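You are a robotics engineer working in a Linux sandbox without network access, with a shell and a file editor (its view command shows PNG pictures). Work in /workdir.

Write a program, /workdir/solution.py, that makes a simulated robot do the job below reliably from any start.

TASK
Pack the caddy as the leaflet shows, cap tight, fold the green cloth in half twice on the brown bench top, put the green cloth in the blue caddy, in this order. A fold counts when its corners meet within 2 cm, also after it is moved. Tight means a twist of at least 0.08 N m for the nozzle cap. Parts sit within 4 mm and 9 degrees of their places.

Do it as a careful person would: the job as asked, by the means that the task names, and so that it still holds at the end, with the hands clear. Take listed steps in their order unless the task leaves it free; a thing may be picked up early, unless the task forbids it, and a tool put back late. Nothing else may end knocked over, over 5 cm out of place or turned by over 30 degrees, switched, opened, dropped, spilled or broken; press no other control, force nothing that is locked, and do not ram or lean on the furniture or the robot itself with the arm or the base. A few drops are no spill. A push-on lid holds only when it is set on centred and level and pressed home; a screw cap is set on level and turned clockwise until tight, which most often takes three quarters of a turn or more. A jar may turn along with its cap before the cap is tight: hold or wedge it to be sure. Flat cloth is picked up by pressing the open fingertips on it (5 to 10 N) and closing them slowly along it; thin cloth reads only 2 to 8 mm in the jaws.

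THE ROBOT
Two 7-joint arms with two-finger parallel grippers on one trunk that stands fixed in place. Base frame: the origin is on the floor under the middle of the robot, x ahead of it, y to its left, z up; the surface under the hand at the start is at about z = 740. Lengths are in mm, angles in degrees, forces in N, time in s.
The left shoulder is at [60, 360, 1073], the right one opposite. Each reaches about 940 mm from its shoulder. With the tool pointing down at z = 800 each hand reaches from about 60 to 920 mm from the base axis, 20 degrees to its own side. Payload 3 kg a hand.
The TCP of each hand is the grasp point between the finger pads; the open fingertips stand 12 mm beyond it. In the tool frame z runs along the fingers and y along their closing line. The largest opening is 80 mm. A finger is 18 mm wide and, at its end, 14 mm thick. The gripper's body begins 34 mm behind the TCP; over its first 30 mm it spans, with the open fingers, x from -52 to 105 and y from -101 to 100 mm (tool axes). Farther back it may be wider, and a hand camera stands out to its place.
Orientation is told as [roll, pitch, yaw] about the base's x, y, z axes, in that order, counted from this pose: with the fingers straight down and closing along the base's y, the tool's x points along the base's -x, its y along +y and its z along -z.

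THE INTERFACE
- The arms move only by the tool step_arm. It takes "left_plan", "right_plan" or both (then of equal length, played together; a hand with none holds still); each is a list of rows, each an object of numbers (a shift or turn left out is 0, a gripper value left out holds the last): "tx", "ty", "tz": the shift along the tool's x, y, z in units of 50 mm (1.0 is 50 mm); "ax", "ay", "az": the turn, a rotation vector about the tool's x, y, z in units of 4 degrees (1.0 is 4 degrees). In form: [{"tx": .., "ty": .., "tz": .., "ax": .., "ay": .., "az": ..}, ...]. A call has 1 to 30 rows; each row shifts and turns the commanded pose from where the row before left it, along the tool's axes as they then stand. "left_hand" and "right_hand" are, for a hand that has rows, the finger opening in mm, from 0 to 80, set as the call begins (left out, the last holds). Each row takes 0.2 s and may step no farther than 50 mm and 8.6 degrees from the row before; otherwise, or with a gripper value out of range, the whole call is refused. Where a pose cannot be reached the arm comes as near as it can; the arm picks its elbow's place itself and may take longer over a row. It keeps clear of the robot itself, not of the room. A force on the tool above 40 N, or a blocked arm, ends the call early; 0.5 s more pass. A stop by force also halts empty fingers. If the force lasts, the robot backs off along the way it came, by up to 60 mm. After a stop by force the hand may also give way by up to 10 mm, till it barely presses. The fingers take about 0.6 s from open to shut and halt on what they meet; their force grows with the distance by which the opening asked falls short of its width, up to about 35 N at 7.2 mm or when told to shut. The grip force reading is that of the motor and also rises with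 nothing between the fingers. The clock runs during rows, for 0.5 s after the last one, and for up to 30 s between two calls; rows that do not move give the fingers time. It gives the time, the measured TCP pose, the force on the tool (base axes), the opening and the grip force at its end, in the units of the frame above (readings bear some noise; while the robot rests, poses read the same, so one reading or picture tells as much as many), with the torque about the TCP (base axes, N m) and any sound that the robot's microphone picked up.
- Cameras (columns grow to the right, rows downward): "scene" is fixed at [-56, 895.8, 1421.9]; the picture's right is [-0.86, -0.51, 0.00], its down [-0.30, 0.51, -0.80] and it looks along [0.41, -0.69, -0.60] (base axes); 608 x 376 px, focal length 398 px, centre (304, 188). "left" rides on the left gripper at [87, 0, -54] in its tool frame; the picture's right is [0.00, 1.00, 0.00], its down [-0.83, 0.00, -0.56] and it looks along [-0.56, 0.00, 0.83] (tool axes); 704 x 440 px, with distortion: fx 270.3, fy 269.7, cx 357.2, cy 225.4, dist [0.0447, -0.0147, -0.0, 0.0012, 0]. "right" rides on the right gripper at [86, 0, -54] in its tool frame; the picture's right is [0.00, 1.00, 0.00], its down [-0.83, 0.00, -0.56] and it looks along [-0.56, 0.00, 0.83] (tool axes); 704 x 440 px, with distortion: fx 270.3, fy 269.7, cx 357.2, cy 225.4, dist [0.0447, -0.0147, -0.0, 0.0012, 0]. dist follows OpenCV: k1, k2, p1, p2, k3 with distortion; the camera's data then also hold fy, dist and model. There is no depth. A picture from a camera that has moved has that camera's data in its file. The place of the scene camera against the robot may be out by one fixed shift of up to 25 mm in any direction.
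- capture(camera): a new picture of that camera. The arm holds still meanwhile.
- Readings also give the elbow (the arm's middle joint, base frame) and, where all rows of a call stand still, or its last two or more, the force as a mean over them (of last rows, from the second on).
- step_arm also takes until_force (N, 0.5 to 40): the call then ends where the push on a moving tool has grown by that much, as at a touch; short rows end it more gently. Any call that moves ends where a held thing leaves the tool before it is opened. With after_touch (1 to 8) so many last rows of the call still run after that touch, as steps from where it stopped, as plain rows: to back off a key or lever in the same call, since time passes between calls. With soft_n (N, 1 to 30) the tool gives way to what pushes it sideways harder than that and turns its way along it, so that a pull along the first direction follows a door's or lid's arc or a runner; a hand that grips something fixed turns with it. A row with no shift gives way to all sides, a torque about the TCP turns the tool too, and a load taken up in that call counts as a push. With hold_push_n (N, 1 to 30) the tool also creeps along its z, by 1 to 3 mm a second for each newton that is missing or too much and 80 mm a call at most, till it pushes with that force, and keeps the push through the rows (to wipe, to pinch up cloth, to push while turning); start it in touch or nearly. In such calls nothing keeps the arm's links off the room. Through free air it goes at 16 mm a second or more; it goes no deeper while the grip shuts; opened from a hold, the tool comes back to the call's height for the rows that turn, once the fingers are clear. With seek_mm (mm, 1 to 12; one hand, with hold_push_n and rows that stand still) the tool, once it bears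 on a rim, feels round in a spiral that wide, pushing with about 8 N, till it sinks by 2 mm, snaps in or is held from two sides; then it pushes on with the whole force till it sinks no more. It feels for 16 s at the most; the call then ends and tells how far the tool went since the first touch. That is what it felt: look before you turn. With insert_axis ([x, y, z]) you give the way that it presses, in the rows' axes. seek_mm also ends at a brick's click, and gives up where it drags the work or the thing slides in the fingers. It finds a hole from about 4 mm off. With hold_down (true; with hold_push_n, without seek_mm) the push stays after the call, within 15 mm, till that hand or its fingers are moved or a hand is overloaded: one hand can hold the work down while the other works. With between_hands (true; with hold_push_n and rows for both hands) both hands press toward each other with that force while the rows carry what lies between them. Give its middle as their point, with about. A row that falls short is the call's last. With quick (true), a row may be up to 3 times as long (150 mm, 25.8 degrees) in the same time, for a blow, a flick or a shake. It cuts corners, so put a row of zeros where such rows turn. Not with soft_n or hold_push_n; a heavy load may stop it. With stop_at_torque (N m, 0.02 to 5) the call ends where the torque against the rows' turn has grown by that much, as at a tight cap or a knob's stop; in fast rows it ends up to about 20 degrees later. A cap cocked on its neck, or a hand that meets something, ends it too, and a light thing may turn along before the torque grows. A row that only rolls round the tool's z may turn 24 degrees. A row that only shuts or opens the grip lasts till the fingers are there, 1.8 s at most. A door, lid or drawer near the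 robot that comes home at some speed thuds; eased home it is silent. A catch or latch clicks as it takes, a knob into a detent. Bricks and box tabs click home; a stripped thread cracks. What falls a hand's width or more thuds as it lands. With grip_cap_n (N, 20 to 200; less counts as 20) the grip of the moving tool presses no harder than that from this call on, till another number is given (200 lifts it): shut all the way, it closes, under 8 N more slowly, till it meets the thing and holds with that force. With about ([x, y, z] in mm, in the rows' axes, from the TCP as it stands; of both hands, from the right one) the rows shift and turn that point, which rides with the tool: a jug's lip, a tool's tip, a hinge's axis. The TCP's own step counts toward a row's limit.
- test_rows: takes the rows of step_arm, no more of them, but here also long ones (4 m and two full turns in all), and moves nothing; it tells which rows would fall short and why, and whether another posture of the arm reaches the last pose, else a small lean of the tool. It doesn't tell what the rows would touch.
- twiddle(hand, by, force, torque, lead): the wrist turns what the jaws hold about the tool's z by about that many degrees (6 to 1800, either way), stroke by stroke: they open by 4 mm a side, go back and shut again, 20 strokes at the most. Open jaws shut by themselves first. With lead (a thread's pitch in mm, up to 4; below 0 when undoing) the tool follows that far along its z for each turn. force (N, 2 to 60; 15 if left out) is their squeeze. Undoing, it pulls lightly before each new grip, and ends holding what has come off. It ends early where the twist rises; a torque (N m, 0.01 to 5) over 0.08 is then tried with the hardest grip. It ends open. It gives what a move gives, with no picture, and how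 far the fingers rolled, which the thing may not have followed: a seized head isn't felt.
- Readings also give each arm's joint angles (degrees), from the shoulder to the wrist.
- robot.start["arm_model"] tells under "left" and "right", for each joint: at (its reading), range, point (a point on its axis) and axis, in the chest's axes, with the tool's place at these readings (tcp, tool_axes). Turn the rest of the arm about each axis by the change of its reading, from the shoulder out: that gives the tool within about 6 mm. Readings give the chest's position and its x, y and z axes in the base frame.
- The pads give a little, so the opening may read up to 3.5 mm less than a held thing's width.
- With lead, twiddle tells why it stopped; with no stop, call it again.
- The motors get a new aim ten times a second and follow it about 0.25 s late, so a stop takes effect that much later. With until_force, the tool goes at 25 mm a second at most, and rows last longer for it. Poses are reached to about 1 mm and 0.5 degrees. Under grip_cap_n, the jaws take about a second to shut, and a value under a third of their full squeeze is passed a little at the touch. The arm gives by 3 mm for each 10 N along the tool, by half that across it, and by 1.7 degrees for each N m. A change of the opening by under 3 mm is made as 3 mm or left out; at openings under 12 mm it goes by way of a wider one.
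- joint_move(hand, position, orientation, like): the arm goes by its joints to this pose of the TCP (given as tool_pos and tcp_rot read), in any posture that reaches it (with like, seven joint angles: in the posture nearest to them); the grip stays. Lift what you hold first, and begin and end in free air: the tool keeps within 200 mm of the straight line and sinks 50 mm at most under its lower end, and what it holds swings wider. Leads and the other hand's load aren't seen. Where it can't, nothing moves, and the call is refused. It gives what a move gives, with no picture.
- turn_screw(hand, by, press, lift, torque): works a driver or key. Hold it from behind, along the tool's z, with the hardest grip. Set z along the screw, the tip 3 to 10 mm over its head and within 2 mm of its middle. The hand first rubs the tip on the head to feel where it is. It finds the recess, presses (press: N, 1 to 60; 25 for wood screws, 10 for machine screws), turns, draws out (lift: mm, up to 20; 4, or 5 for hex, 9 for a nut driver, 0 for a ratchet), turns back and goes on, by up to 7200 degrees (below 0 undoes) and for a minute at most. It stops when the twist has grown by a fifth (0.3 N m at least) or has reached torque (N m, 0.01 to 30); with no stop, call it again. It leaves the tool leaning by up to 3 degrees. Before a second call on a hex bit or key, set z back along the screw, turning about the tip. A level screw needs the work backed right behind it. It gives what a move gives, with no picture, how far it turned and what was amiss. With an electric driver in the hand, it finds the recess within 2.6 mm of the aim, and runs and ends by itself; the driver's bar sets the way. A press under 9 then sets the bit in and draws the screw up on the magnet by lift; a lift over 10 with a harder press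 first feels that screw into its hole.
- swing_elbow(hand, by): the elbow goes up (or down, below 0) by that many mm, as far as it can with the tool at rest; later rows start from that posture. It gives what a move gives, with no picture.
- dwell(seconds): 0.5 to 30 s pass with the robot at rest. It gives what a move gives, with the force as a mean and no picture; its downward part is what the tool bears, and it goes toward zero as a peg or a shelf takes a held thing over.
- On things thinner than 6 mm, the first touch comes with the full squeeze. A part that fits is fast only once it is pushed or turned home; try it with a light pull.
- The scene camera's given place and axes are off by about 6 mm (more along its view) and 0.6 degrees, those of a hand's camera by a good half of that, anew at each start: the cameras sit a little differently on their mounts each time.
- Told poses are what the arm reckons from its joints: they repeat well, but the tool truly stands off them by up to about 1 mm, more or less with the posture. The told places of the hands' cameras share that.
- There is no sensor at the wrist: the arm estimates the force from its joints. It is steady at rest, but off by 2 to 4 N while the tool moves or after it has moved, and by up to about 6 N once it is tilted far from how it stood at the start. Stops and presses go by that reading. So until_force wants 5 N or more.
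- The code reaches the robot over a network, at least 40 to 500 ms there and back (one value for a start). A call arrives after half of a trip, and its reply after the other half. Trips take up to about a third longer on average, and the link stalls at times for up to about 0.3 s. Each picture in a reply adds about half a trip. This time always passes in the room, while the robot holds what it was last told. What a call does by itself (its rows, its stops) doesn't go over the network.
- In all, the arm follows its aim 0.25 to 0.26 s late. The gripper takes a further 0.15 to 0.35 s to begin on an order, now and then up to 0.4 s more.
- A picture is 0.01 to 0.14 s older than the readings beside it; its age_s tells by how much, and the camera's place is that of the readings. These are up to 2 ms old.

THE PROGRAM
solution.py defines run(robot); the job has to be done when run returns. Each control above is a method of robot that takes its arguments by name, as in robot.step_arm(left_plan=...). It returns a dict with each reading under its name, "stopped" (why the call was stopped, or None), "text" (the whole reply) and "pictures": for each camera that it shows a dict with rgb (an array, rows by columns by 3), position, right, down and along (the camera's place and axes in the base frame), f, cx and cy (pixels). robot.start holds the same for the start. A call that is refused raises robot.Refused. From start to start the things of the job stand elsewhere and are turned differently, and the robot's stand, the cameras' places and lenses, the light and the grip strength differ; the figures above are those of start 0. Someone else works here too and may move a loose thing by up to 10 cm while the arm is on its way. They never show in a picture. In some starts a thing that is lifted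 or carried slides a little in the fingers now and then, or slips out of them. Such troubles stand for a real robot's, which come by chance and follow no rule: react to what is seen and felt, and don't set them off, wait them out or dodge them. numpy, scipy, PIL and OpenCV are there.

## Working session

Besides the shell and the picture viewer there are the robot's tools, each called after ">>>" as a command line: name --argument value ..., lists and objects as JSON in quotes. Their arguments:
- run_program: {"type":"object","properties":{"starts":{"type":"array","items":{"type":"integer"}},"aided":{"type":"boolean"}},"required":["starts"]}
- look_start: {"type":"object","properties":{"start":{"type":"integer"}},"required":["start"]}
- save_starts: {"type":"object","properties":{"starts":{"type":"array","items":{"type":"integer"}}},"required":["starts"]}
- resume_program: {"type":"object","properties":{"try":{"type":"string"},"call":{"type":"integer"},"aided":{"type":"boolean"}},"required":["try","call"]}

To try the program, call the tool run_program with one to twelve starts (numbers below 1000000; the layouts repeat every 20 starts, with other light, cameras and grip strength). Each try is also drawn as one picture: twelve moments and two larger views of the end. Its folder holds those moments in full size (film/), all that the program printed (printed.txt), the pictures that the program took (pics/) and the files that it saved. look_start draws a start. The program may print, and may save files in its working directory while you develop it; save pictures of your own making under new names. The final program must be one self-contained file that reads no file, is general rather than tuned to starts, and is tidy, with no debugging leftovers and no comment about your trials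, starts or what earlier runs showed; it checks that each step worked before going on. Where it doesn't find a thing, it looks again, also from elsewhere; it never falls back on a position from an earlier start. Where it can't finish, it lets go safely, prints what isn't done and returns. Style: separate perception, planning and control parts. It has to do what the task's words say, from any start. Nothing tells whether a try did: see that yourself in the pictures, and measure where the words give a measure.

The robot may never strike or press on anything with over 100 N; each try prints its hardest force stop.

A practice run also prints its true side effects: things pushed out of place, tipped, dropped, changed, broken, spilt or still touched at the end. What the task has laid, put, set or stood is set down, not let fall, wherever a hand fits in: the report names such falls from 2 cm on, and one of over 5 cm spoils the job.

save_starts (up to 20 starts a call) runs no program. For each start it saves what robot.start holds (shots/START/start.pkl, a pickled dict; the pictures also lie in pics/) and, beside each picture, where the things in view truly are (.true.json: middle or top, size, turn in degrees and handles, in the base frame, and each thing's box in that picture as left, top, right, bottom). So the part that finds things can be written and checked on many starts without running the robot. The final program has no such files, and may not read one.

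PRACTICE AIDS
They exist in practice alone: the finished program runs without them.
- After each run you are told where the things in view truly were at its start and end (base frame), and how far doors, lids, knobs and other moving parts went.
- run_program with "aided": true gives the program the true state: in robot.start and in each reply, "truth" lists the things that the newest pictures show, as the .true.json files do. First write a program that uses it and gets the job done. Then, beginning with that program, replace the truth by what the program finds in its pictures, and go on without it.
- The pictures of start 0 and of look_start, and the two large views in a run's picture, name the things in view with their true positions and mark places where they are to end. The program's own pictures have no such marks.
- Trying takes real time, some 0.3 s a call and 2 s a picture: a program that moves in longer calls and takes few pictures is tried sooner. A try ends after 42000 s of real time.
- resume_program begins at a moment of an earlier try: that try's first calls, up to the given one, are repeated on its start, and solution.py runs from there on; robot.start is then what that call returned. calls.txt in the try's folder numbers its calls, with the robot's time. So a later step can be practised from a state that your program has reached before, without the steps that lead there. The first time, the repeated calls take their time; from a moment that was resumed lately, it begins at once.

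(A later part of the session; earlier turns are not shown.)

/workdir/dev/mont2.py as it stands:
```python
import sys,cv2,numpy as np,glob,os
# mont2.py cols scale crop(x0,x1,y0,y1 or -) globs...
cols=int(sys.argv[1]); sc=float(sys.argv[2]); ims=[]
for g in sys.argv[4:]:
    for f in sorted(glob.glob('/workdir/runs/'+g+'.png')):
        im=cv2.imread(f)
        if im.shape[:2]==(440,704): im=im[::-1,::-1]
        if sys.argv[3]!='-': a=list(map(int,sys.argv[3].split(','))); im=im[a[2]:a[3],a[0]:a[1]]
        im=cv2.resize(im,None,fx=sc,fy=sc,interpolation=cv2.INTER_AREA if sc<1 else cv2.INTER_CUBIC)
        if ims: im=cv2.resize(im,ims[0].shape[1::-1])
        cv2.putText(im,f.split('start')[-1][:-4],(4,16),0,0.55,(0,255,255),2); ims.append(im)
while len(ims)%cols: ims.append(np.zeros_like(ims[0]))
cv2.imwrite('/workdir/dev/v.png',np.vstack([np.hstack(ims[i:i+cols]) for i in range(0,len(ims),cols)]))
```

>>> run_program --starts '[5,25,0,20]' --aided true

```text
start 5: the program ran to its end; ended at 22 s after 7 calls; force stops 0; side effects: wk cloth is still touched; picture: runs/024_start5/film.png
truly, at the start (base frame, mm): square bottle middle [686.0, -365.0, 795.0], turned -167.0 degrees; round brush middle [553.0, -370.0, 808.0], turned -90.0 degrees; flat pencil middle [507.0, -370.0, 806.0], turned -90.0 degrees; clamp pad middle [735.0, -253.0, 770.0], turned 56.0 degrees; clamp pad middle [360.0, -320.0, 770.0], turned -119.0 degrees; nozzle cap middle [609.0, -365.0, 755.0], turned -21.0 degrees; green cloth middle [602.0, 249.0, 741.0], its own corners [[359.0, 354.0, 741.0], [446.0, 45.0, 741.0], [835.0, 148.0, 741.0], [748.0, 458.0, 741.0]], 100% lying open; brown bench top top [695.0, 35.0, 740.0], turned -90.0 degrees; blue caddy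 top [520.0, -125.0, 746.0], turned -90.0 degrees; blue caddy middle [520.0, -160.0, 761.0], turned -90.0 degrees; green rib middle [471.0, -472.0, 761.0], turned -90.0 degrees; black rib middle [466.0, -509.0, 761.0], turned -90.0 degrees; red rib middle [477.0, -546.0, 761.0], turned -90.0 degrees; blue rib middle [469.0, -583.0, 761.0], turned -90.0 degrees; tip block middle [663.0, -490.0, 760.0], turned -90.0 degrees; white rib middle [464.0, -620.0, 761.0], turned -90.0 degrees
truly, at the end (base frame, mm): square bottle middle [686.0, -365.0, 795.0], turned -167.0 degrees; round brush middle [553.0, -370.0, 808.0], turned -90.0 degrees; flat pencil middle [507.0, -370.0, 806.0], turned -90.0 degrees; clamp pad middle [735.0, -253.0, 770.0], turned 56.0 degrees; clamp pad middle [360.0, -320.0, 770.0], turned -119.0 degrees; nozzle cap middle [609.0, -365.0, 755.0], turned -21.0 degrees; green cloth middle [746.0, 199.0, 864.0], its own corners [[746.0, 367.0, 769.0], [734.0, 46.0, 766.0], [745.0, 41.0, 766.0], [760.0, 360.0, 772.0]], 6% lying open; brown bench top top [695.0, 35.0, 740.0], turned -90.0 degrees; blue caddy top [520.0, -125.0, 746.0], turned -90.0 degrees; clamp screw middle [687.0, 548.0, 831.0], turned -90.0 degrees; upright c-clamp middle [670.0, 548.0, 793.0], turned -90.0 degrees; clamp screw middle [687.0, 623.0, 831.0], turned -90.0 degrees; leaflet middle [913.0, -180.0, 873.0], turned -94.0 degrees; upright c-clamp middle [670.0, 623.0, 793.0], turned -90.0 degrees; star knob middle [555.0, 580.0, 750.0], turned -90.0 degrees; blue caddy middle [520.0, -160.0, 761.0], turned -90.0 degrees

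start 25: the program ran to its end; ended at 34 s after 20 calls; force stops 1, the hardest at 40 N; side effects: none; picture: runs/024_start25/film.png
truly, at the start (base frame, mm): square bottle middle [686.0, -365.0, 795.0], turned -167.0 degrees; round brush middle [553.0, -370.0, 808.0], turned -90.0 degrees; flat pencil middle [507.0, -370.0, 806.0], turned -90.0 degrees; clamp pad middle [735.0, -254.0, 770.0], turned 56.0 degrees; clamp pad middle [360.0, -321.0, 770.0], turned -119.0 degrees; nozzle cap middle [609.0, -365.0, 755.0], turned -21.0 degrees; green cloth middle [602.0, 249.0, 741.0], its own corners [[360.0, 354.0, 741.0], [446.0, 44.0, 741.0], [835.0, 148.0, 741.0], [748.0, 458.0, 741.0]], 100% lying open; brown bench top top [695.0, 35.0, 740.0], turned -90.0 degrees; blue caddy top [520.0, -125.0, 746.0], turned -90.0 degrees; blue caddy middle [520.0, -160.0, 761.0], turned -90.0 degrees; green rib middle [471.0, -472.0, 761.0], turned -90.0 degrees; black rib middle [466.0, -509.0, 761.0], turned -90.0 degrees; tip block middle [662.0, -491.0, 760.0], turned -90.0 degrees; red rib middle [476.0, -546.0, 761.0], turned -90.0 degrees; blue rib middle [469.0, -583.0, 761.0], turned -90.0 degrees; root block middle [678.0, -565.0, 757.0], turned -90.0 degrees
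truly, at the end (base frame, mm): square bottle middle [686.0, -365.0, 795.0], turned -167.0 degrees; round brush middle [553.0, -370.0, 808.0], turned -90.0 degrees; flat pencil middle [507.0, -370.0, 806.0], turned -90.0 degrees; clamp pad middle [735.0, -254.0, 770.0], turned 56.0 degrees; clamp pad middle [360.0, -321.0, 770.0], turned -119.0 degrees; nozzle cap middle [609.0, -365.0, 755.0], turned -21.0 degrees; green cloth middle [518.0, 199.0, 740.0], its own corners [[321.0, 339.0, 702.0], [331.0, 26.0, 732.0], [728.0, 60.0, 741.0], [697.0, 380.0, 741.0]], 100% lying open; brown bench top top [695.0, 35.0, 740.0], turned -90.0 degrees; blue caddy top [520.0, -125.0, 746.0], turned -90.0 degrees; iron weight middle [455.0, 575.0, 770.0], turned -90.0 degrees; blue caddy middle [520.0, -160.0, 761.0], turned -90.0 degrees; star knob middle [555.0, 580.0, 750.0], turned -90.0 degrees; star knob middle [555.0, 655.0, 750.0], turned -90.0 degrees; upright c-clamp middle [671.0, 548.0, 793.0], turned -90.0 degrees; clamp screw middle [687.0, 548.0, 831.0], turned -90.0 degrees; upright c-clamp middle [671.0, 623.0, 793.0], turned -90.0 degrees

start 0: the program ran to its end; ended at 45 s after 15 calls; force stops 0; side effects: wk cloth is still touched; picture: runs/024_start0/film.png
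truly, at the start (base frame, mm): square bottle middle [741.0, -323.0, 795.0], turned -169.0 degrees; round brush middle [453.0, -270.0, 808.0], turned -90.0 degrees; flat pencil middle [407.0, -270.0, 806.0], turned -90.0 degrees; clamp pad middle [301.0, -324.0, 770.0], turned -11.0 degrees; clamp pad middle [604.0, -280.0, 770.0], turned -74.0 degrees; nozzle cap middle [601.0, -163.0, 755.0], turned -84.0 degrees; green cloth middle [484.0, 323.0, 741.0], its own corners [[299.0, 512.0, 741.0], [262.0, 192.0, 741.0], [662.0, 142.0, 741.0], [698.0, 462.0, 741.0]], 100% lying open; brown bench top top [595.0, 135.0, 740.0], turned -90.0 degrees; blue caddy top [420.0, -25.0, 746.0], turned -90.0 degrees; tip block middle [563.0, -390.0, 760.0], turned -90.0 degrees; root block middle [578.0, -465.0, 757.0], turned -90.0 degrees; green rib middle [371.0, -372.0, 761.0], turned -90.0 degrees; blue caddy middle [420.0, -60.0, 761.0], turned -90.0 degrees; leaflet middle [793.0, -24.0, 873.0], turned -90.0 degrees; black rib middle [366.0, -409.0, 761.0], turned -90.0 degrees; hinge bracket middle [548.0, -520.0, 754.0], turned -90.0 degrees
truly, at the end (base frame, mm): square bottle middle [741.0, -323.0, 795.0], turned -169.0 degrees; round brush middle [453.0, -270.0, 808.0], turned -90.0 degrees; flat pencil middle [407.0, -270.0, 806.0], turned -90.0 degrees; clamp pad middle [604.0, -280.0, 770.0], turned -74.0 degrees; nozzle cap middle [601.0, -163.0, 755.0], turned -84.0 degrees; green cloth middle [381.0, 348.0, 742.0], its own corners [[546.0, 254.0, 741.0], [225.0, 260.0, 737.0], [222.0, 248.0, 737.0], [543.0, 250.0, 742.0]], 53% lying open; brown bench top top [595.0, 135.0, 740.0], turned -90.0 degrees; blue caddy top [420.0, -25.0, 746.0], turned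 -90.0 degrees; clamp screw middle [587.0, 648.0, 831.0], turned -90.0 degrees; upright c-clamp middle [570.0, 648.0, 793.0], turned -90.0 degrees; clamp screw middle [587.0, 723.0, 831.0], turned -90.0 degrees; star knob middle [455.0, 680.0, 750.0], turned -90.0 degrees; upright c-clamp middle [570.0, 723.0, 793.0], turned -90.0 degrees; iron weight middle [355.0, 675.0, 770.0], turned -90.0 degrees; star knob middle [455.0, 755.0, 750.0], turned -90.0 degrees; hold-down bar middle [495.0, 843.0, 748.0], turned -90.0 degrees

start 20: the program ran to its end; ended at 12 s after 5 calls; force stops 0; side effects: wk cloth is still touched; picture: runs/024_start20/film.png
truly, at the start (base frame, mm): square bottle middle [741.0, -323.0, 795.0], turned -169.0 degrees; round brush middle [453.0, -270.0, 808.0], turned -90.0 degrees; flat pencil middle [407.0, -270.0, 806.0], turned -90.0 degrees; clamp pad middle [301.0, -324.0, 770.0], turned -11.0 degrees; clamp pad middle [604.0, -280.0, 770.0], turned -74.0 degrees; nozzle cap middle [601.0, -163.0, 755.0], turned -84.0 degrees; green cloth middle [484.0, 323.0, 741.0], its own corners [[299.0, 512.0, 741.0], [262.0, 192.0, 741.0], [662.0, 142.0, 741.0], [698.0, 462.0, 741.0]], 100% lying open; brown bench top top [595.0, 135.0, 740.0], turned -90.0 degrees; blue caddy top [420.0, -25.0, 746.0], turned -90.0 degrees; tip block middle [563.0, -390.0, 760.0], turned -90.0 degrees; leaflet middle [793.0, -24.0, 873.0], turned -90.0 degrees; root block middle [578.0, -465.0, 757.0], turned -90.0 degrees; blue caddy middle [420.0, -60.0, 761.0], turned -90.0 degrees; hinge bracket middle [548.0, -520.0, 754.0], turned -90.0 degrees; green rib middle [371.0, -372.0, 761.0], turned -90.0 degrees; black rib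 middle [366.0, -409.0, 761.0], turned -90.0 degrees
truly, at the end (base frame, mm): square bottle middle [741.0, -323.0, 795.0], turned -169.0 degrees; round brush middle [453.0, -270.0, 808.0], turned -90.0 degrees; flat pencil middle [407.0, -270.0, 806.0], turned -90.0 degrees; clamp pad middle [301.0, -324.0, 770.0], turned -11.0 degrees; clamp pad middle [604.0, -280.0, 770.0], turned -74.0 degrees; nozzle cap middle [601.0, -163.0, 755.0], turned -84.0 degrees; green cloth middle [426.0, 343.0, 740.0], its own corners [[226.0, 515.0, 736.0], [223.0, 194.0, 725.0], [618.0, 177.0, 741.0], [628.0, 498.0, 741.0]], 100% lying open; brown bench top top [595.0, 135.0, 740.0], turned -90.0 degrees; blue caddy top [420.0, -25.0, 746.0], turned -90.0 degrees; upright c-clamp middle [570.0, 648.0, 793.0], turned -90.0 degrees
```

```bash
cd /workdir; for d in runs/024*; do echo == $d; grep -E "PINCH|FOLD|CLAMP|GRAB|TXT|^K|^E|STOP|CLOTH|FINAL|spread|far" $d/log.txt | grep -v "as much as" | sed 's/top .*outline.*//' | cut -c1-250; done; python3 dev/mont2.py 5 0.52 - '024_start25/[p-r][0-9]*' '024_start25/[a-g][0-9]*'
```

```text
== runs/024_start0
CLOTH  [[299, 512, 741], [262, 192, 741], [662, 142, 741], [698, 462, 741]] 
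PINCH a0 [2.8, 2.8]
CLOTH a2 [[605, 460, 741], [597, 142, 741], [609, 138, 742], [607, 460, 742]] 
FOLD1 [-12.   4.  -1.] [-2.  0. -1.]
EDGE b [358. 140.   0.] [ 168. -311.    0.] -91.8
   TXT ["right hand out of reach, approached as far as the arm can: row 26 (row 26: the arm would meet the robot's body; short by 2.0 mm and 1.0 degrees)"]
== runs/024_start20
CLOTH  [[299, 512, 741], [262, 192, 741], [662, 142, 741], [698, 462, 741]] 
EDGE p [ 17. 192.   0.] [54.  0.  0.] 6.6
   TXT ["right hand out of reach, approached as far as the arm can: row 10 (row 10: the arm would meet the robot's body; short by 3.0 mm and 0.0 degrees)"]
== runs/024_start25
CLOTH  [[360, 354, 741], [446, 44, 741], [835, 148, 741], [748, 458, 741]] 
EDGE p [101.  44.   0.] [15.  0.  0.] -15.5
CLOTH p0 [[323, 348, 704], [329, 31, 731], [728, 60, 741], [700, 380, 741]] 
EDGE p [-18.9  31.    0. ] [-43.  -6.   0.] -4.4
CLOTH p1 [[324, 342, 701], [330, 29, 731], [728, 60, 741], [698, 380, 741]] 
EDGE p [-18.  29.   0.] [-44.3  -6.    0. ] -4.8
CLOTH p2 [[322, 339, 701], [331, 26, 732], [728, 60, 741], [697, 380, 741]] 
EDGE p [-16.6  26.    0. ] [-45.2  -3.    0. ] -5.2
   STOP stopped in row 4 (left hand): the force on the tool passed its limit at 40 N (the readings are from after the stop); the commanded pose is now the mea
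== runs/024_start5
CLOTH  [[359, 354, 741], [446, 45, 741], [835, 148, 741], [748, 458, 741]] 
PINCH a0 [3.1, 2.8]
   TXT ['right hand out of reach, approached as far as the arm can: row 1 (row 1: the arm is stretched; short by 6.0 mm and 0.0 degrees)']
```

View /workdir/dev/v.png

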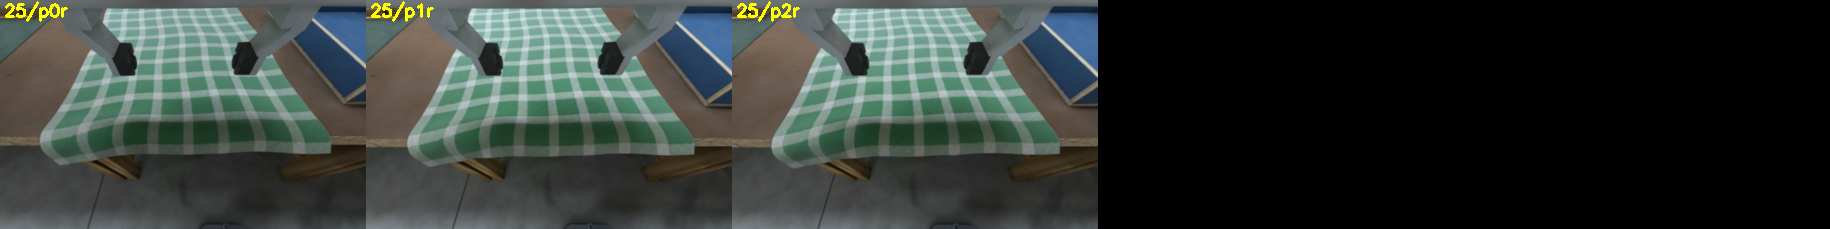

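```bash
cd /workdir; ls; cat dev/lib1.py dev/kin.py dev/lib2.py
```

```text
dev
pics
runs
shots
solution.py
start0
import numpy as np, cv2, pickle, os, re, time
from scipy.spatial.transform import Rotation as Rot
np.set_printoptions(precision=1,suppress=True,linewidth=200)
R0=np.diag([-1.,1,-1])
def rot(r,p,y): return Rot.from_euler('xyz',[r,p,y],degrees=True).as_matrix()@R0
def rpy(R): return Rot.from_matrix(R@R0).as_euler('xyz',degrees=True)
def turn(axis,deg): a=np.array(axis,float); return Rot.from_rotvec(a/np.linalg.norm(a)*np.radians(deg)).as_matrix()
def unit(v): v=np.array(v,float); return v/np.linalg.norm(v)
UP=np.array([0,0,1.])
H=('left','right')
def start_no():
    m=re.search(r'start(\d+)',os.getcwd()); return int(m.group(1)) if m else -1
class Bot:
    strict=True
    def __init__(s,robot):
        s.r=robot; s.last=robot.start; s.cmd={h:s.pose(h) for h in H}; s.t0=time.time()
    def pose(s,h): return np.array(s.last[h+'_tool_pos'],float), rot(*s.last[h+'_tcp_rot'])
    def rows(s,ways,step=45,turn=8):
        cur={h:s.cmd[h] for h in ways}; out={h:[] for h in ways}
        for k in range(len(next(iter(ways.values())))):
            n=1; rv={}
            for h in ways:
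                p,R=cur[h]; q,Q=ways[h][k]; rv[h]=Rot.from_matrix(R.T@Q).as_rotvec()
                n=int(max(n,np.ceil(np.linalg.norm(q-p)/step),np.ceil(np.degrees(np.linalg.norm(rv[h]))/turn)))
            for h in ways:
                p,R=cur[h]; q,Q=ways[h][k]; d=(q-p)/n; dR=Rot.from_rotvec(rv[h]/n).as_matrix()
                for i in range(n):
                    t=R.T@d/50; a=np.degrees(rv[h]/n)/4
                    out[h].append(dict(zip(('tx','ty','tz','ax','ay','az'),map(float,[*t,*a])))); R=R@dR
                cur[h]=(np.array(q,float),Q)
        return out,cur
    def move(s,ways,step=45,turn=8,grip=None,rest=0,**kw):
        rows,cur=s.rows(ways,step,turn)
        for h in rows: rows[h]+=[{}]*rest
        for i in range(0,len(next(iter(rows.values()))),30):
            a={h+'_plan':rows[h][i:i+30] for h in rows}
            if grip is not None: a.update({h+'_hand':grip for h in rows})
            s.last=s.r.step_arm(**a,**kw)
            if s.last['stopped']: break
        for h in rows:
            p=s.pose(h); err=p[0]-cur[h][0]
            s.cmd[h]=p if s.last['stopped'] or 'hold_push_n' in kw or np.linalg.norm(err)>4 else cur[h]
            s.show(h,err)
        if s.last['stopped']: print('   STOP',s.last['stopped'][:150])
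        ex=[l for l in s.last['text'].split('\n') if not re.match(r'(left_|right_|time|chest|stopped|left joints|right joints)',l)]
        ex=[l for l in ex if not l.startswith('stops so far')]
        if ex: print('   TXT',ex)
        if s.strict and ('out of reach' in s.last['text'] or (s.last['stopped'] and 'as much as was asked' not in s.last['stopped'] and 'stop_at_torque' not in kw)): raise SystemExit
        return s.last
    def go(s,h,p,R=None,**kw): return s.move({h:[(np.array(p,float),s.cmd[h][1] if R is None else R)]},**kw)
    def shift(s,hs,d,**kw): return s.move({h:[(s.cmd[h][0]+d,s.cmd[h][1])] for h in hs},**kw)
    def grip(s,hs,w,n=1,**kw): return s.move({h:[s.cmd[h]]*n for h in hs},grip=w,**kw)
    def sync(s,r):
        s.last=r; s.cmd={h:s.pose(h) for h in H}
        print('   TXT',[l for l in r['text'].split('\n') if not re.match(r'(left_|right_|time|chest|left joints|right joints)',l)])
    def show(s,h,err=None):
        l=s.last
        print('t',l['time'],'(%d)'%(time.time()-s.t0),h[0],l[h+'_tool_pos'],l[h+'_tcp_rot'],'e',err,'F',l[h+'_ft_force'],'w',l[h+'_grip_width'],l[h+'_finger_force'],'q',np.round(l[h+'_joint angles']).astype(int))
    def snap(s,cam,name):
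        r=s.r.capture(camera=cam)
        pic=r['pictures'][cam]
        pickle.dump(dict(pic=pic,truth=r.get('truth'),last={k:v for k,v in s.last.items() if k!='pictures'}),open(name+'.pkl','wb'))
        cv2.imwrite(name+'.png',pic['rgb'][...,::-1]); return r
def find(truth,name):
    if isinstance(truth,dict): truth=truth.get('things',truth)
    return [t for t in truth if t['name']==name]
CAM=np.array([[0,1,0],[-.8285,0,-.56],[-.56,0,.8285]]).T
def look_at(cam,target):
    cam=np.array(cam,float); a=unit(np.array(target,float)-cam)
    r=unit(np.cross(UP,a)); d=np.cross(a,r)
    u,_,v=np.linalg.svd(np.array([r,d,a]).T@CAM.T); R=u@v
    return cam-R@np.array([87,0,-54.]),R
def cloth(r,tag=''):
    t=find(r['truth'],'green cloth')
    if not t: return None
    t=t[0]; c=np.array(t['own_corners'])
    print('CLOTH',tag,c.astype(int).tolist(),'top',t['top_z'],'open',t['lies_open'],'outline',np.array(t['corners'])[:,:2].astype(int).tolist())
    return c
_log=open('log.txt','a',buffering=1)
import builtins
def print(*a,**k): builtins.print(*a,file=_log,**k)
def press(b,hs,F):
    """press the open fingertips on the cloth in small steps"""
    f0={h:np.array(b.last[h+'_ft_force']) for h in hs}; t0={h:np.array(b.last[h+'_wrist_torque']) for h in hs}
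    for i in range(10):
        f={h:b.last[h+'_ft_force'][2]-f0[h][2] for h in hs}
        print('   press',{h:(round(f[h],1),np.round(np.array(b.last[h+'_wrist_torque'])-t0[h],2).tolist(),round(b.cmd[h][0][2],1)) for h in hs})
        if all(f[h]>F-1.5 for h in hs): break
        b.move({h:[(b.cmd[h][0]-UP*(0 if f[h]>F-1.5 else np.clip((F-f[h])/7,0.4,1.2)),b.cmd[h][1])] for h in hs},rest=1)
def rodrigues(a,t):
    K=np.array([[0,-a[2],a[1]],[a[2],0,-a[0]],[-a[1],a[0],0]])
    return np.eye(3)+np.sin(t)*K+(1-np.cos(t))*K@K
class Arm:
    def __init__(s,start,h):
        m=start['arm_model'][h]; C=np.array(start['chest axes']).T; o=np.array(start['chest position'])
        s.at=np.array(m['at']); s.lo,s.hi=np.array(m['range']).T
        s.point=np.array(m['point'])@C.T+o; s.axis=np.array([unit(a) for a in m['axis']])@C.T
        s.tcp=C@m['tcp']+o; s.R=C@np.array(m['tool_axes']).T
    def chain(s,q):
        R=np.eye(3); t=np.zeros(3); pts=[]; axs=[]
        for p,a,d in zip(s.point,s.axis,np.radians(q-s.at)):
            pts.append(R@p+t); axs.append(R@a); Q=rodrigues(a,d); t=R@(p-Q@p)+t; R=R@Q
        return R@s.tcp+t,R@s.R,np.array(pts),np.array(axs)
    def ik(s,p,R,q,free=(0,1,2,3,4,5,6),n=60):
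        q=np.array(q,float); free=list(free)
        for _ in range(n):
            c,Q,pts,axs=s.chain(q); e=np.r_[(p-c)/300,Rot.from_matrix(R@Q.T).as_rotvec()]
            if np.abs(e).max()<1e-3: return q
            J=np.vstack([np.cross(axs,c-pts).T/300,axs.T])[:,free]
            d=np.degrees(J.T@np.linalg.solve(J@J.T+1e-3*np.eye(6),e)); q[free]+=d*min(1,25/np.abs(d).max()); q=np.clip(q,s.lo,s.hi)
def tool(yaw,tilt=0,roll=0):
    """tilt about the closing line (positive: leans toward its camera's side); roll: lean toward tool +y"""
    R=rot(0,0,yaw); R=turn(R[:,1],-tilt)@R; return turn(R[:,0],roll)@R
def yaw_to(b,h,p,yaw,tilt=0):
    y0,t0=b.yaw[h],b.tilt[h]; p0=b.cmd[h][0]; b.yaw[h]=yaw; b.tilt[h]=tilt
    return [(p0+(p-p0)*k/6,tool(y0+(yaw-y0)*k/6,t0+(tilt-t0)*k/6)) for k in range(1,7)]
def fly(b,h,p,yaw=None,tilt=None,**kw):
    return b.move({h:yaw_to(b,h,np.array(p,float),b.yaw[h] if yaw is None else yaw,b.tilt[h] if tilt is None else tilt)},**kw)
def touch(b,hs):
    for h in hs: b.go(h,b.cmd[h][0]-UP*25,step=1.5,until_force=5)
def pinch(b,spots,tag,op=40,F=7,z0=762,shut=0,**kw):
    hs=list(spots)
    b.move({h:yaw_to(b,h,np.array([*spots[h][0][:2],850.]),*spots[h][1:]) for h in hs},grip=op)
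    b.move({h:[(np.array([*spots[h][0][:2],z]),b.cmd[h][1]) for z in (z0+20,z0)] for h in hs})
    touch(b,hs)
    b.grip(hs,shut,n=4,hold_push_n=F,**kw)
    print('PINCH',tag,[b.last[h+'_grip_width'] for h in hs])
    for k in range(2):
        bad=[h for h in hs if b.last[h+'_grip_width']<1]
        if not bad: break
        b.snap(bad[0],tag+'miss%d'%k); b.shift(bad,UP*12); b.grip(bad,op+10,n=2); touch(b,bad); b.grip(bad,shut,n=4,hold_push_n=F,**kw)
        print('PINCH again',[b.last[h+'_grip_width'] for h in hs])
def pair(b,poses,**kw):
    d=b.cmd['left'][0]-b.cmd['right'][0]; W=np.linalg.norm(d[:2]); a0=np.degrees(np.arctan2(d[1],d[0]))
    p0=b.cmd['right'][0]; ways={h:[] for h in H}; R={h:b.cmd[h][1] for h in H}; ap=a0
    for p,a in poses:
        p=np.array(p,float); n=int(max(1,np.ceil(abs(a-ap)/5)))
        for k in range(1,n+1):
            q=p0+(p-p0)*k/n; ak=ap+(a-ap)*k/n; T=turn(UP,ak-a0)
            ways['right'].append((q,T@R['right'])); ways['left'].append((q+turn(UP,ak)@[W,0,0],T@R['left']))
        p0,ap=p,a
    for h in H: b.yaw[h]+=ap-a0
    b.move(ways,**kw)
def heading(b):
    d=b.cmd['left'][0]-b.cmd['right'][0]; return np.degrees(np.arctan2(d[1],d[0]))
def dirv(a): return np.array([np.cos(np.radians(a)),np.sin(np.radians(a)),0])
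def ang(v): return np.degrees(np.arctan2(v[1],v[0]))
def mirror(P,Q):
    P=np.array(P)[:,:2]; Q=np.array(Q)[:,:2]; o=(P.mean(0)+Q.mean(0))/2
    zp=(P-o)@[1,1j]; zq=(Q-o)@[1,1j]; a=np.angle((zp*zq).sum())/2; n=np.array([-np.sin(a),np.cos(a),0])
    return np.array([*o,741]),n*np.sign(n[:2]@(Q-P).mean(0))
def spread(c): return round(np.linalg.norm(c[:,None]-c[None],axis=2).max(),1)
def see(b,tag,cams=('right',)):
    for c in cams: r=b.snap(c,tag+c[0])
    b.truth=r['truth']; return cloth(r,tag)
def state(b,tag):
    t=find(b.last['truth'],'green cloth')
    if not t: print('ST',tag,'unseen'); return
    c=np.array(t[0]['own_corners']); print('ST',tag,c.astype(int).tolist(),'spread',spread(c),'w',[b.last[h+'_grip_width'] for h in H]); return c
def adopt(b):
    """yaw and tilt of the hands as they stand"""
    b.yaw={};b.tilt={}
    for h in H:
        R=b.cmd[h][1]; y=ang(R[:,1])-90; p=b.cmd[h][0]; az=ang(p-[60,360 if h=='left' else -360,0]); mid=az+(-45 if h=='left' else 45)
        b.yaw[h]=(y-mid+180)%360-180+mid; b.tilt[h]=np.degrees(np.arcsin(-R[2,0]))
def lay(b,hs,out,L,end,lean=8,zend=25,floor=740,drag=10,step=20):
    """hanging cloth of length L below the TCP; the first hand ends at end"""
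    end=np.array([*end[:2],0.]); ax=np.cross(UP,out); start=end-out*(L-15+drag)
    off={h:(b.cmd[h][0]-b.cmd[hs[0]][0])*[1,1,0] for h in hs}; R={h:b.cmd[h][1] for h in hs}
    pts=[(-25,L+22,0),(15,L-8,0),(L*.5+drag/2,L*.5+8,lean/2),(L-42+drag,zend+22,lean),(L-15+drag,zend,lean)]
    b.move({h:[(start+out*s+UP*(floor+z)+off[h],turn(ax,t)@R[h]) for s,z,t in pts] for h in hs},step=step)
    return R
def letgo(b,hs,out,R,op=60):
    b.grip(hs,op,n=2)
    b.move({h:[(b.cmd[h][0]+out*5+UP*30,b.cmd[h][1]),(b.cmd[h][0]+out*5+UP*110,R[h])] for h in hs})
def edge_pose(psi,p,s):
    z=dirv(psi)*np.cos(np.radians(p))-UP*np.sin(np.radians(p)); y=s*(dirv(psi)*np.sin(np.radians(p))+UP*np.cos(np.radians(p)))
    return np.array([np.cross(y,z),y,z]).T
def outline(b):
    t=find(b.last['truth'],'green cloth')[0]; return np.array(t['corners'])
def lean(yaw,x=0,y=0):
    """tool at this yaw whose wrist leans toward +x and +y by these angles"""
    return turn([0,1,0],x)@turn([-1,0,0],y)@rot(0,0,yaw)
def P(*a): return np.array(a,float)
def posture(b,h,p,R,d=0):
    """joint move to the pose, with the arm's plane turned by d from the wrist's bearing"""
    a=b.arm[h]; p=np.array(p,float); az=ang(p-210*R[:,2]-a.point[0]); q0=np.array(b.last[h+'_joint angles']); best=None
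    for q5 in (0,80,-80):
        for q7 in (-140,-50,50):
            q=a.ik(p,R,[az+d,20,-d,125,q5,45,q7],free=range(1,7))
            if q is None: continue
            c=abs(q[2]+d)+abs(q[4])*.3-np.minimum(q-a.lo,a.hi-q).min()
            if best is None or c<best[0]: best=c,q
    q=best[1]; r=b.r.joint_move(hand=h,position=p.tolist(),orientation=rpy(R).tolist(),like=q.tolist())
    b.last=r; b.cmd[h]=b.pose(h); print('like',q.round().astype(int)); b.show(h,b.cmd[h][0]-p)
def drag(b,s,yaw,e,T=0,op=60,h='right'):
    b.move({h:[(P(s[0],s[1],830),tool(yaw)),(P(s[0],s[1],768),tool(yaw))]},grip=op)
    touch(b,[h]); z=b.cmd[h][0][2]
    b.move({h:[b.cmd[h]]*2+[(P(*(s+(e-s)*k/4)[:2],z),tool(yaw+T*k/4)) for k in range(1,5)]},step=14,hold_push_n=6)
    b.shift([h],UP*80)
def clamp(b,K,edge,tag,z=749,deep=15,roll=45):
    R=lean(-5,0,-roll); x=edge-16
    b.move({'right':[(P(x,K-50,830),R),(P(x,K-50,z-5),R)]},grip=72)
    see(b,tag+'0')
    b.move({'right':[(P(x,K+deep,z-5),R),(P(x,K+deep,z),R)]},step=20); b.grip(['right'],0,n=4)
    print('CLAMP',b.last['right_grip_width']); return see(b,tag+'1')
```

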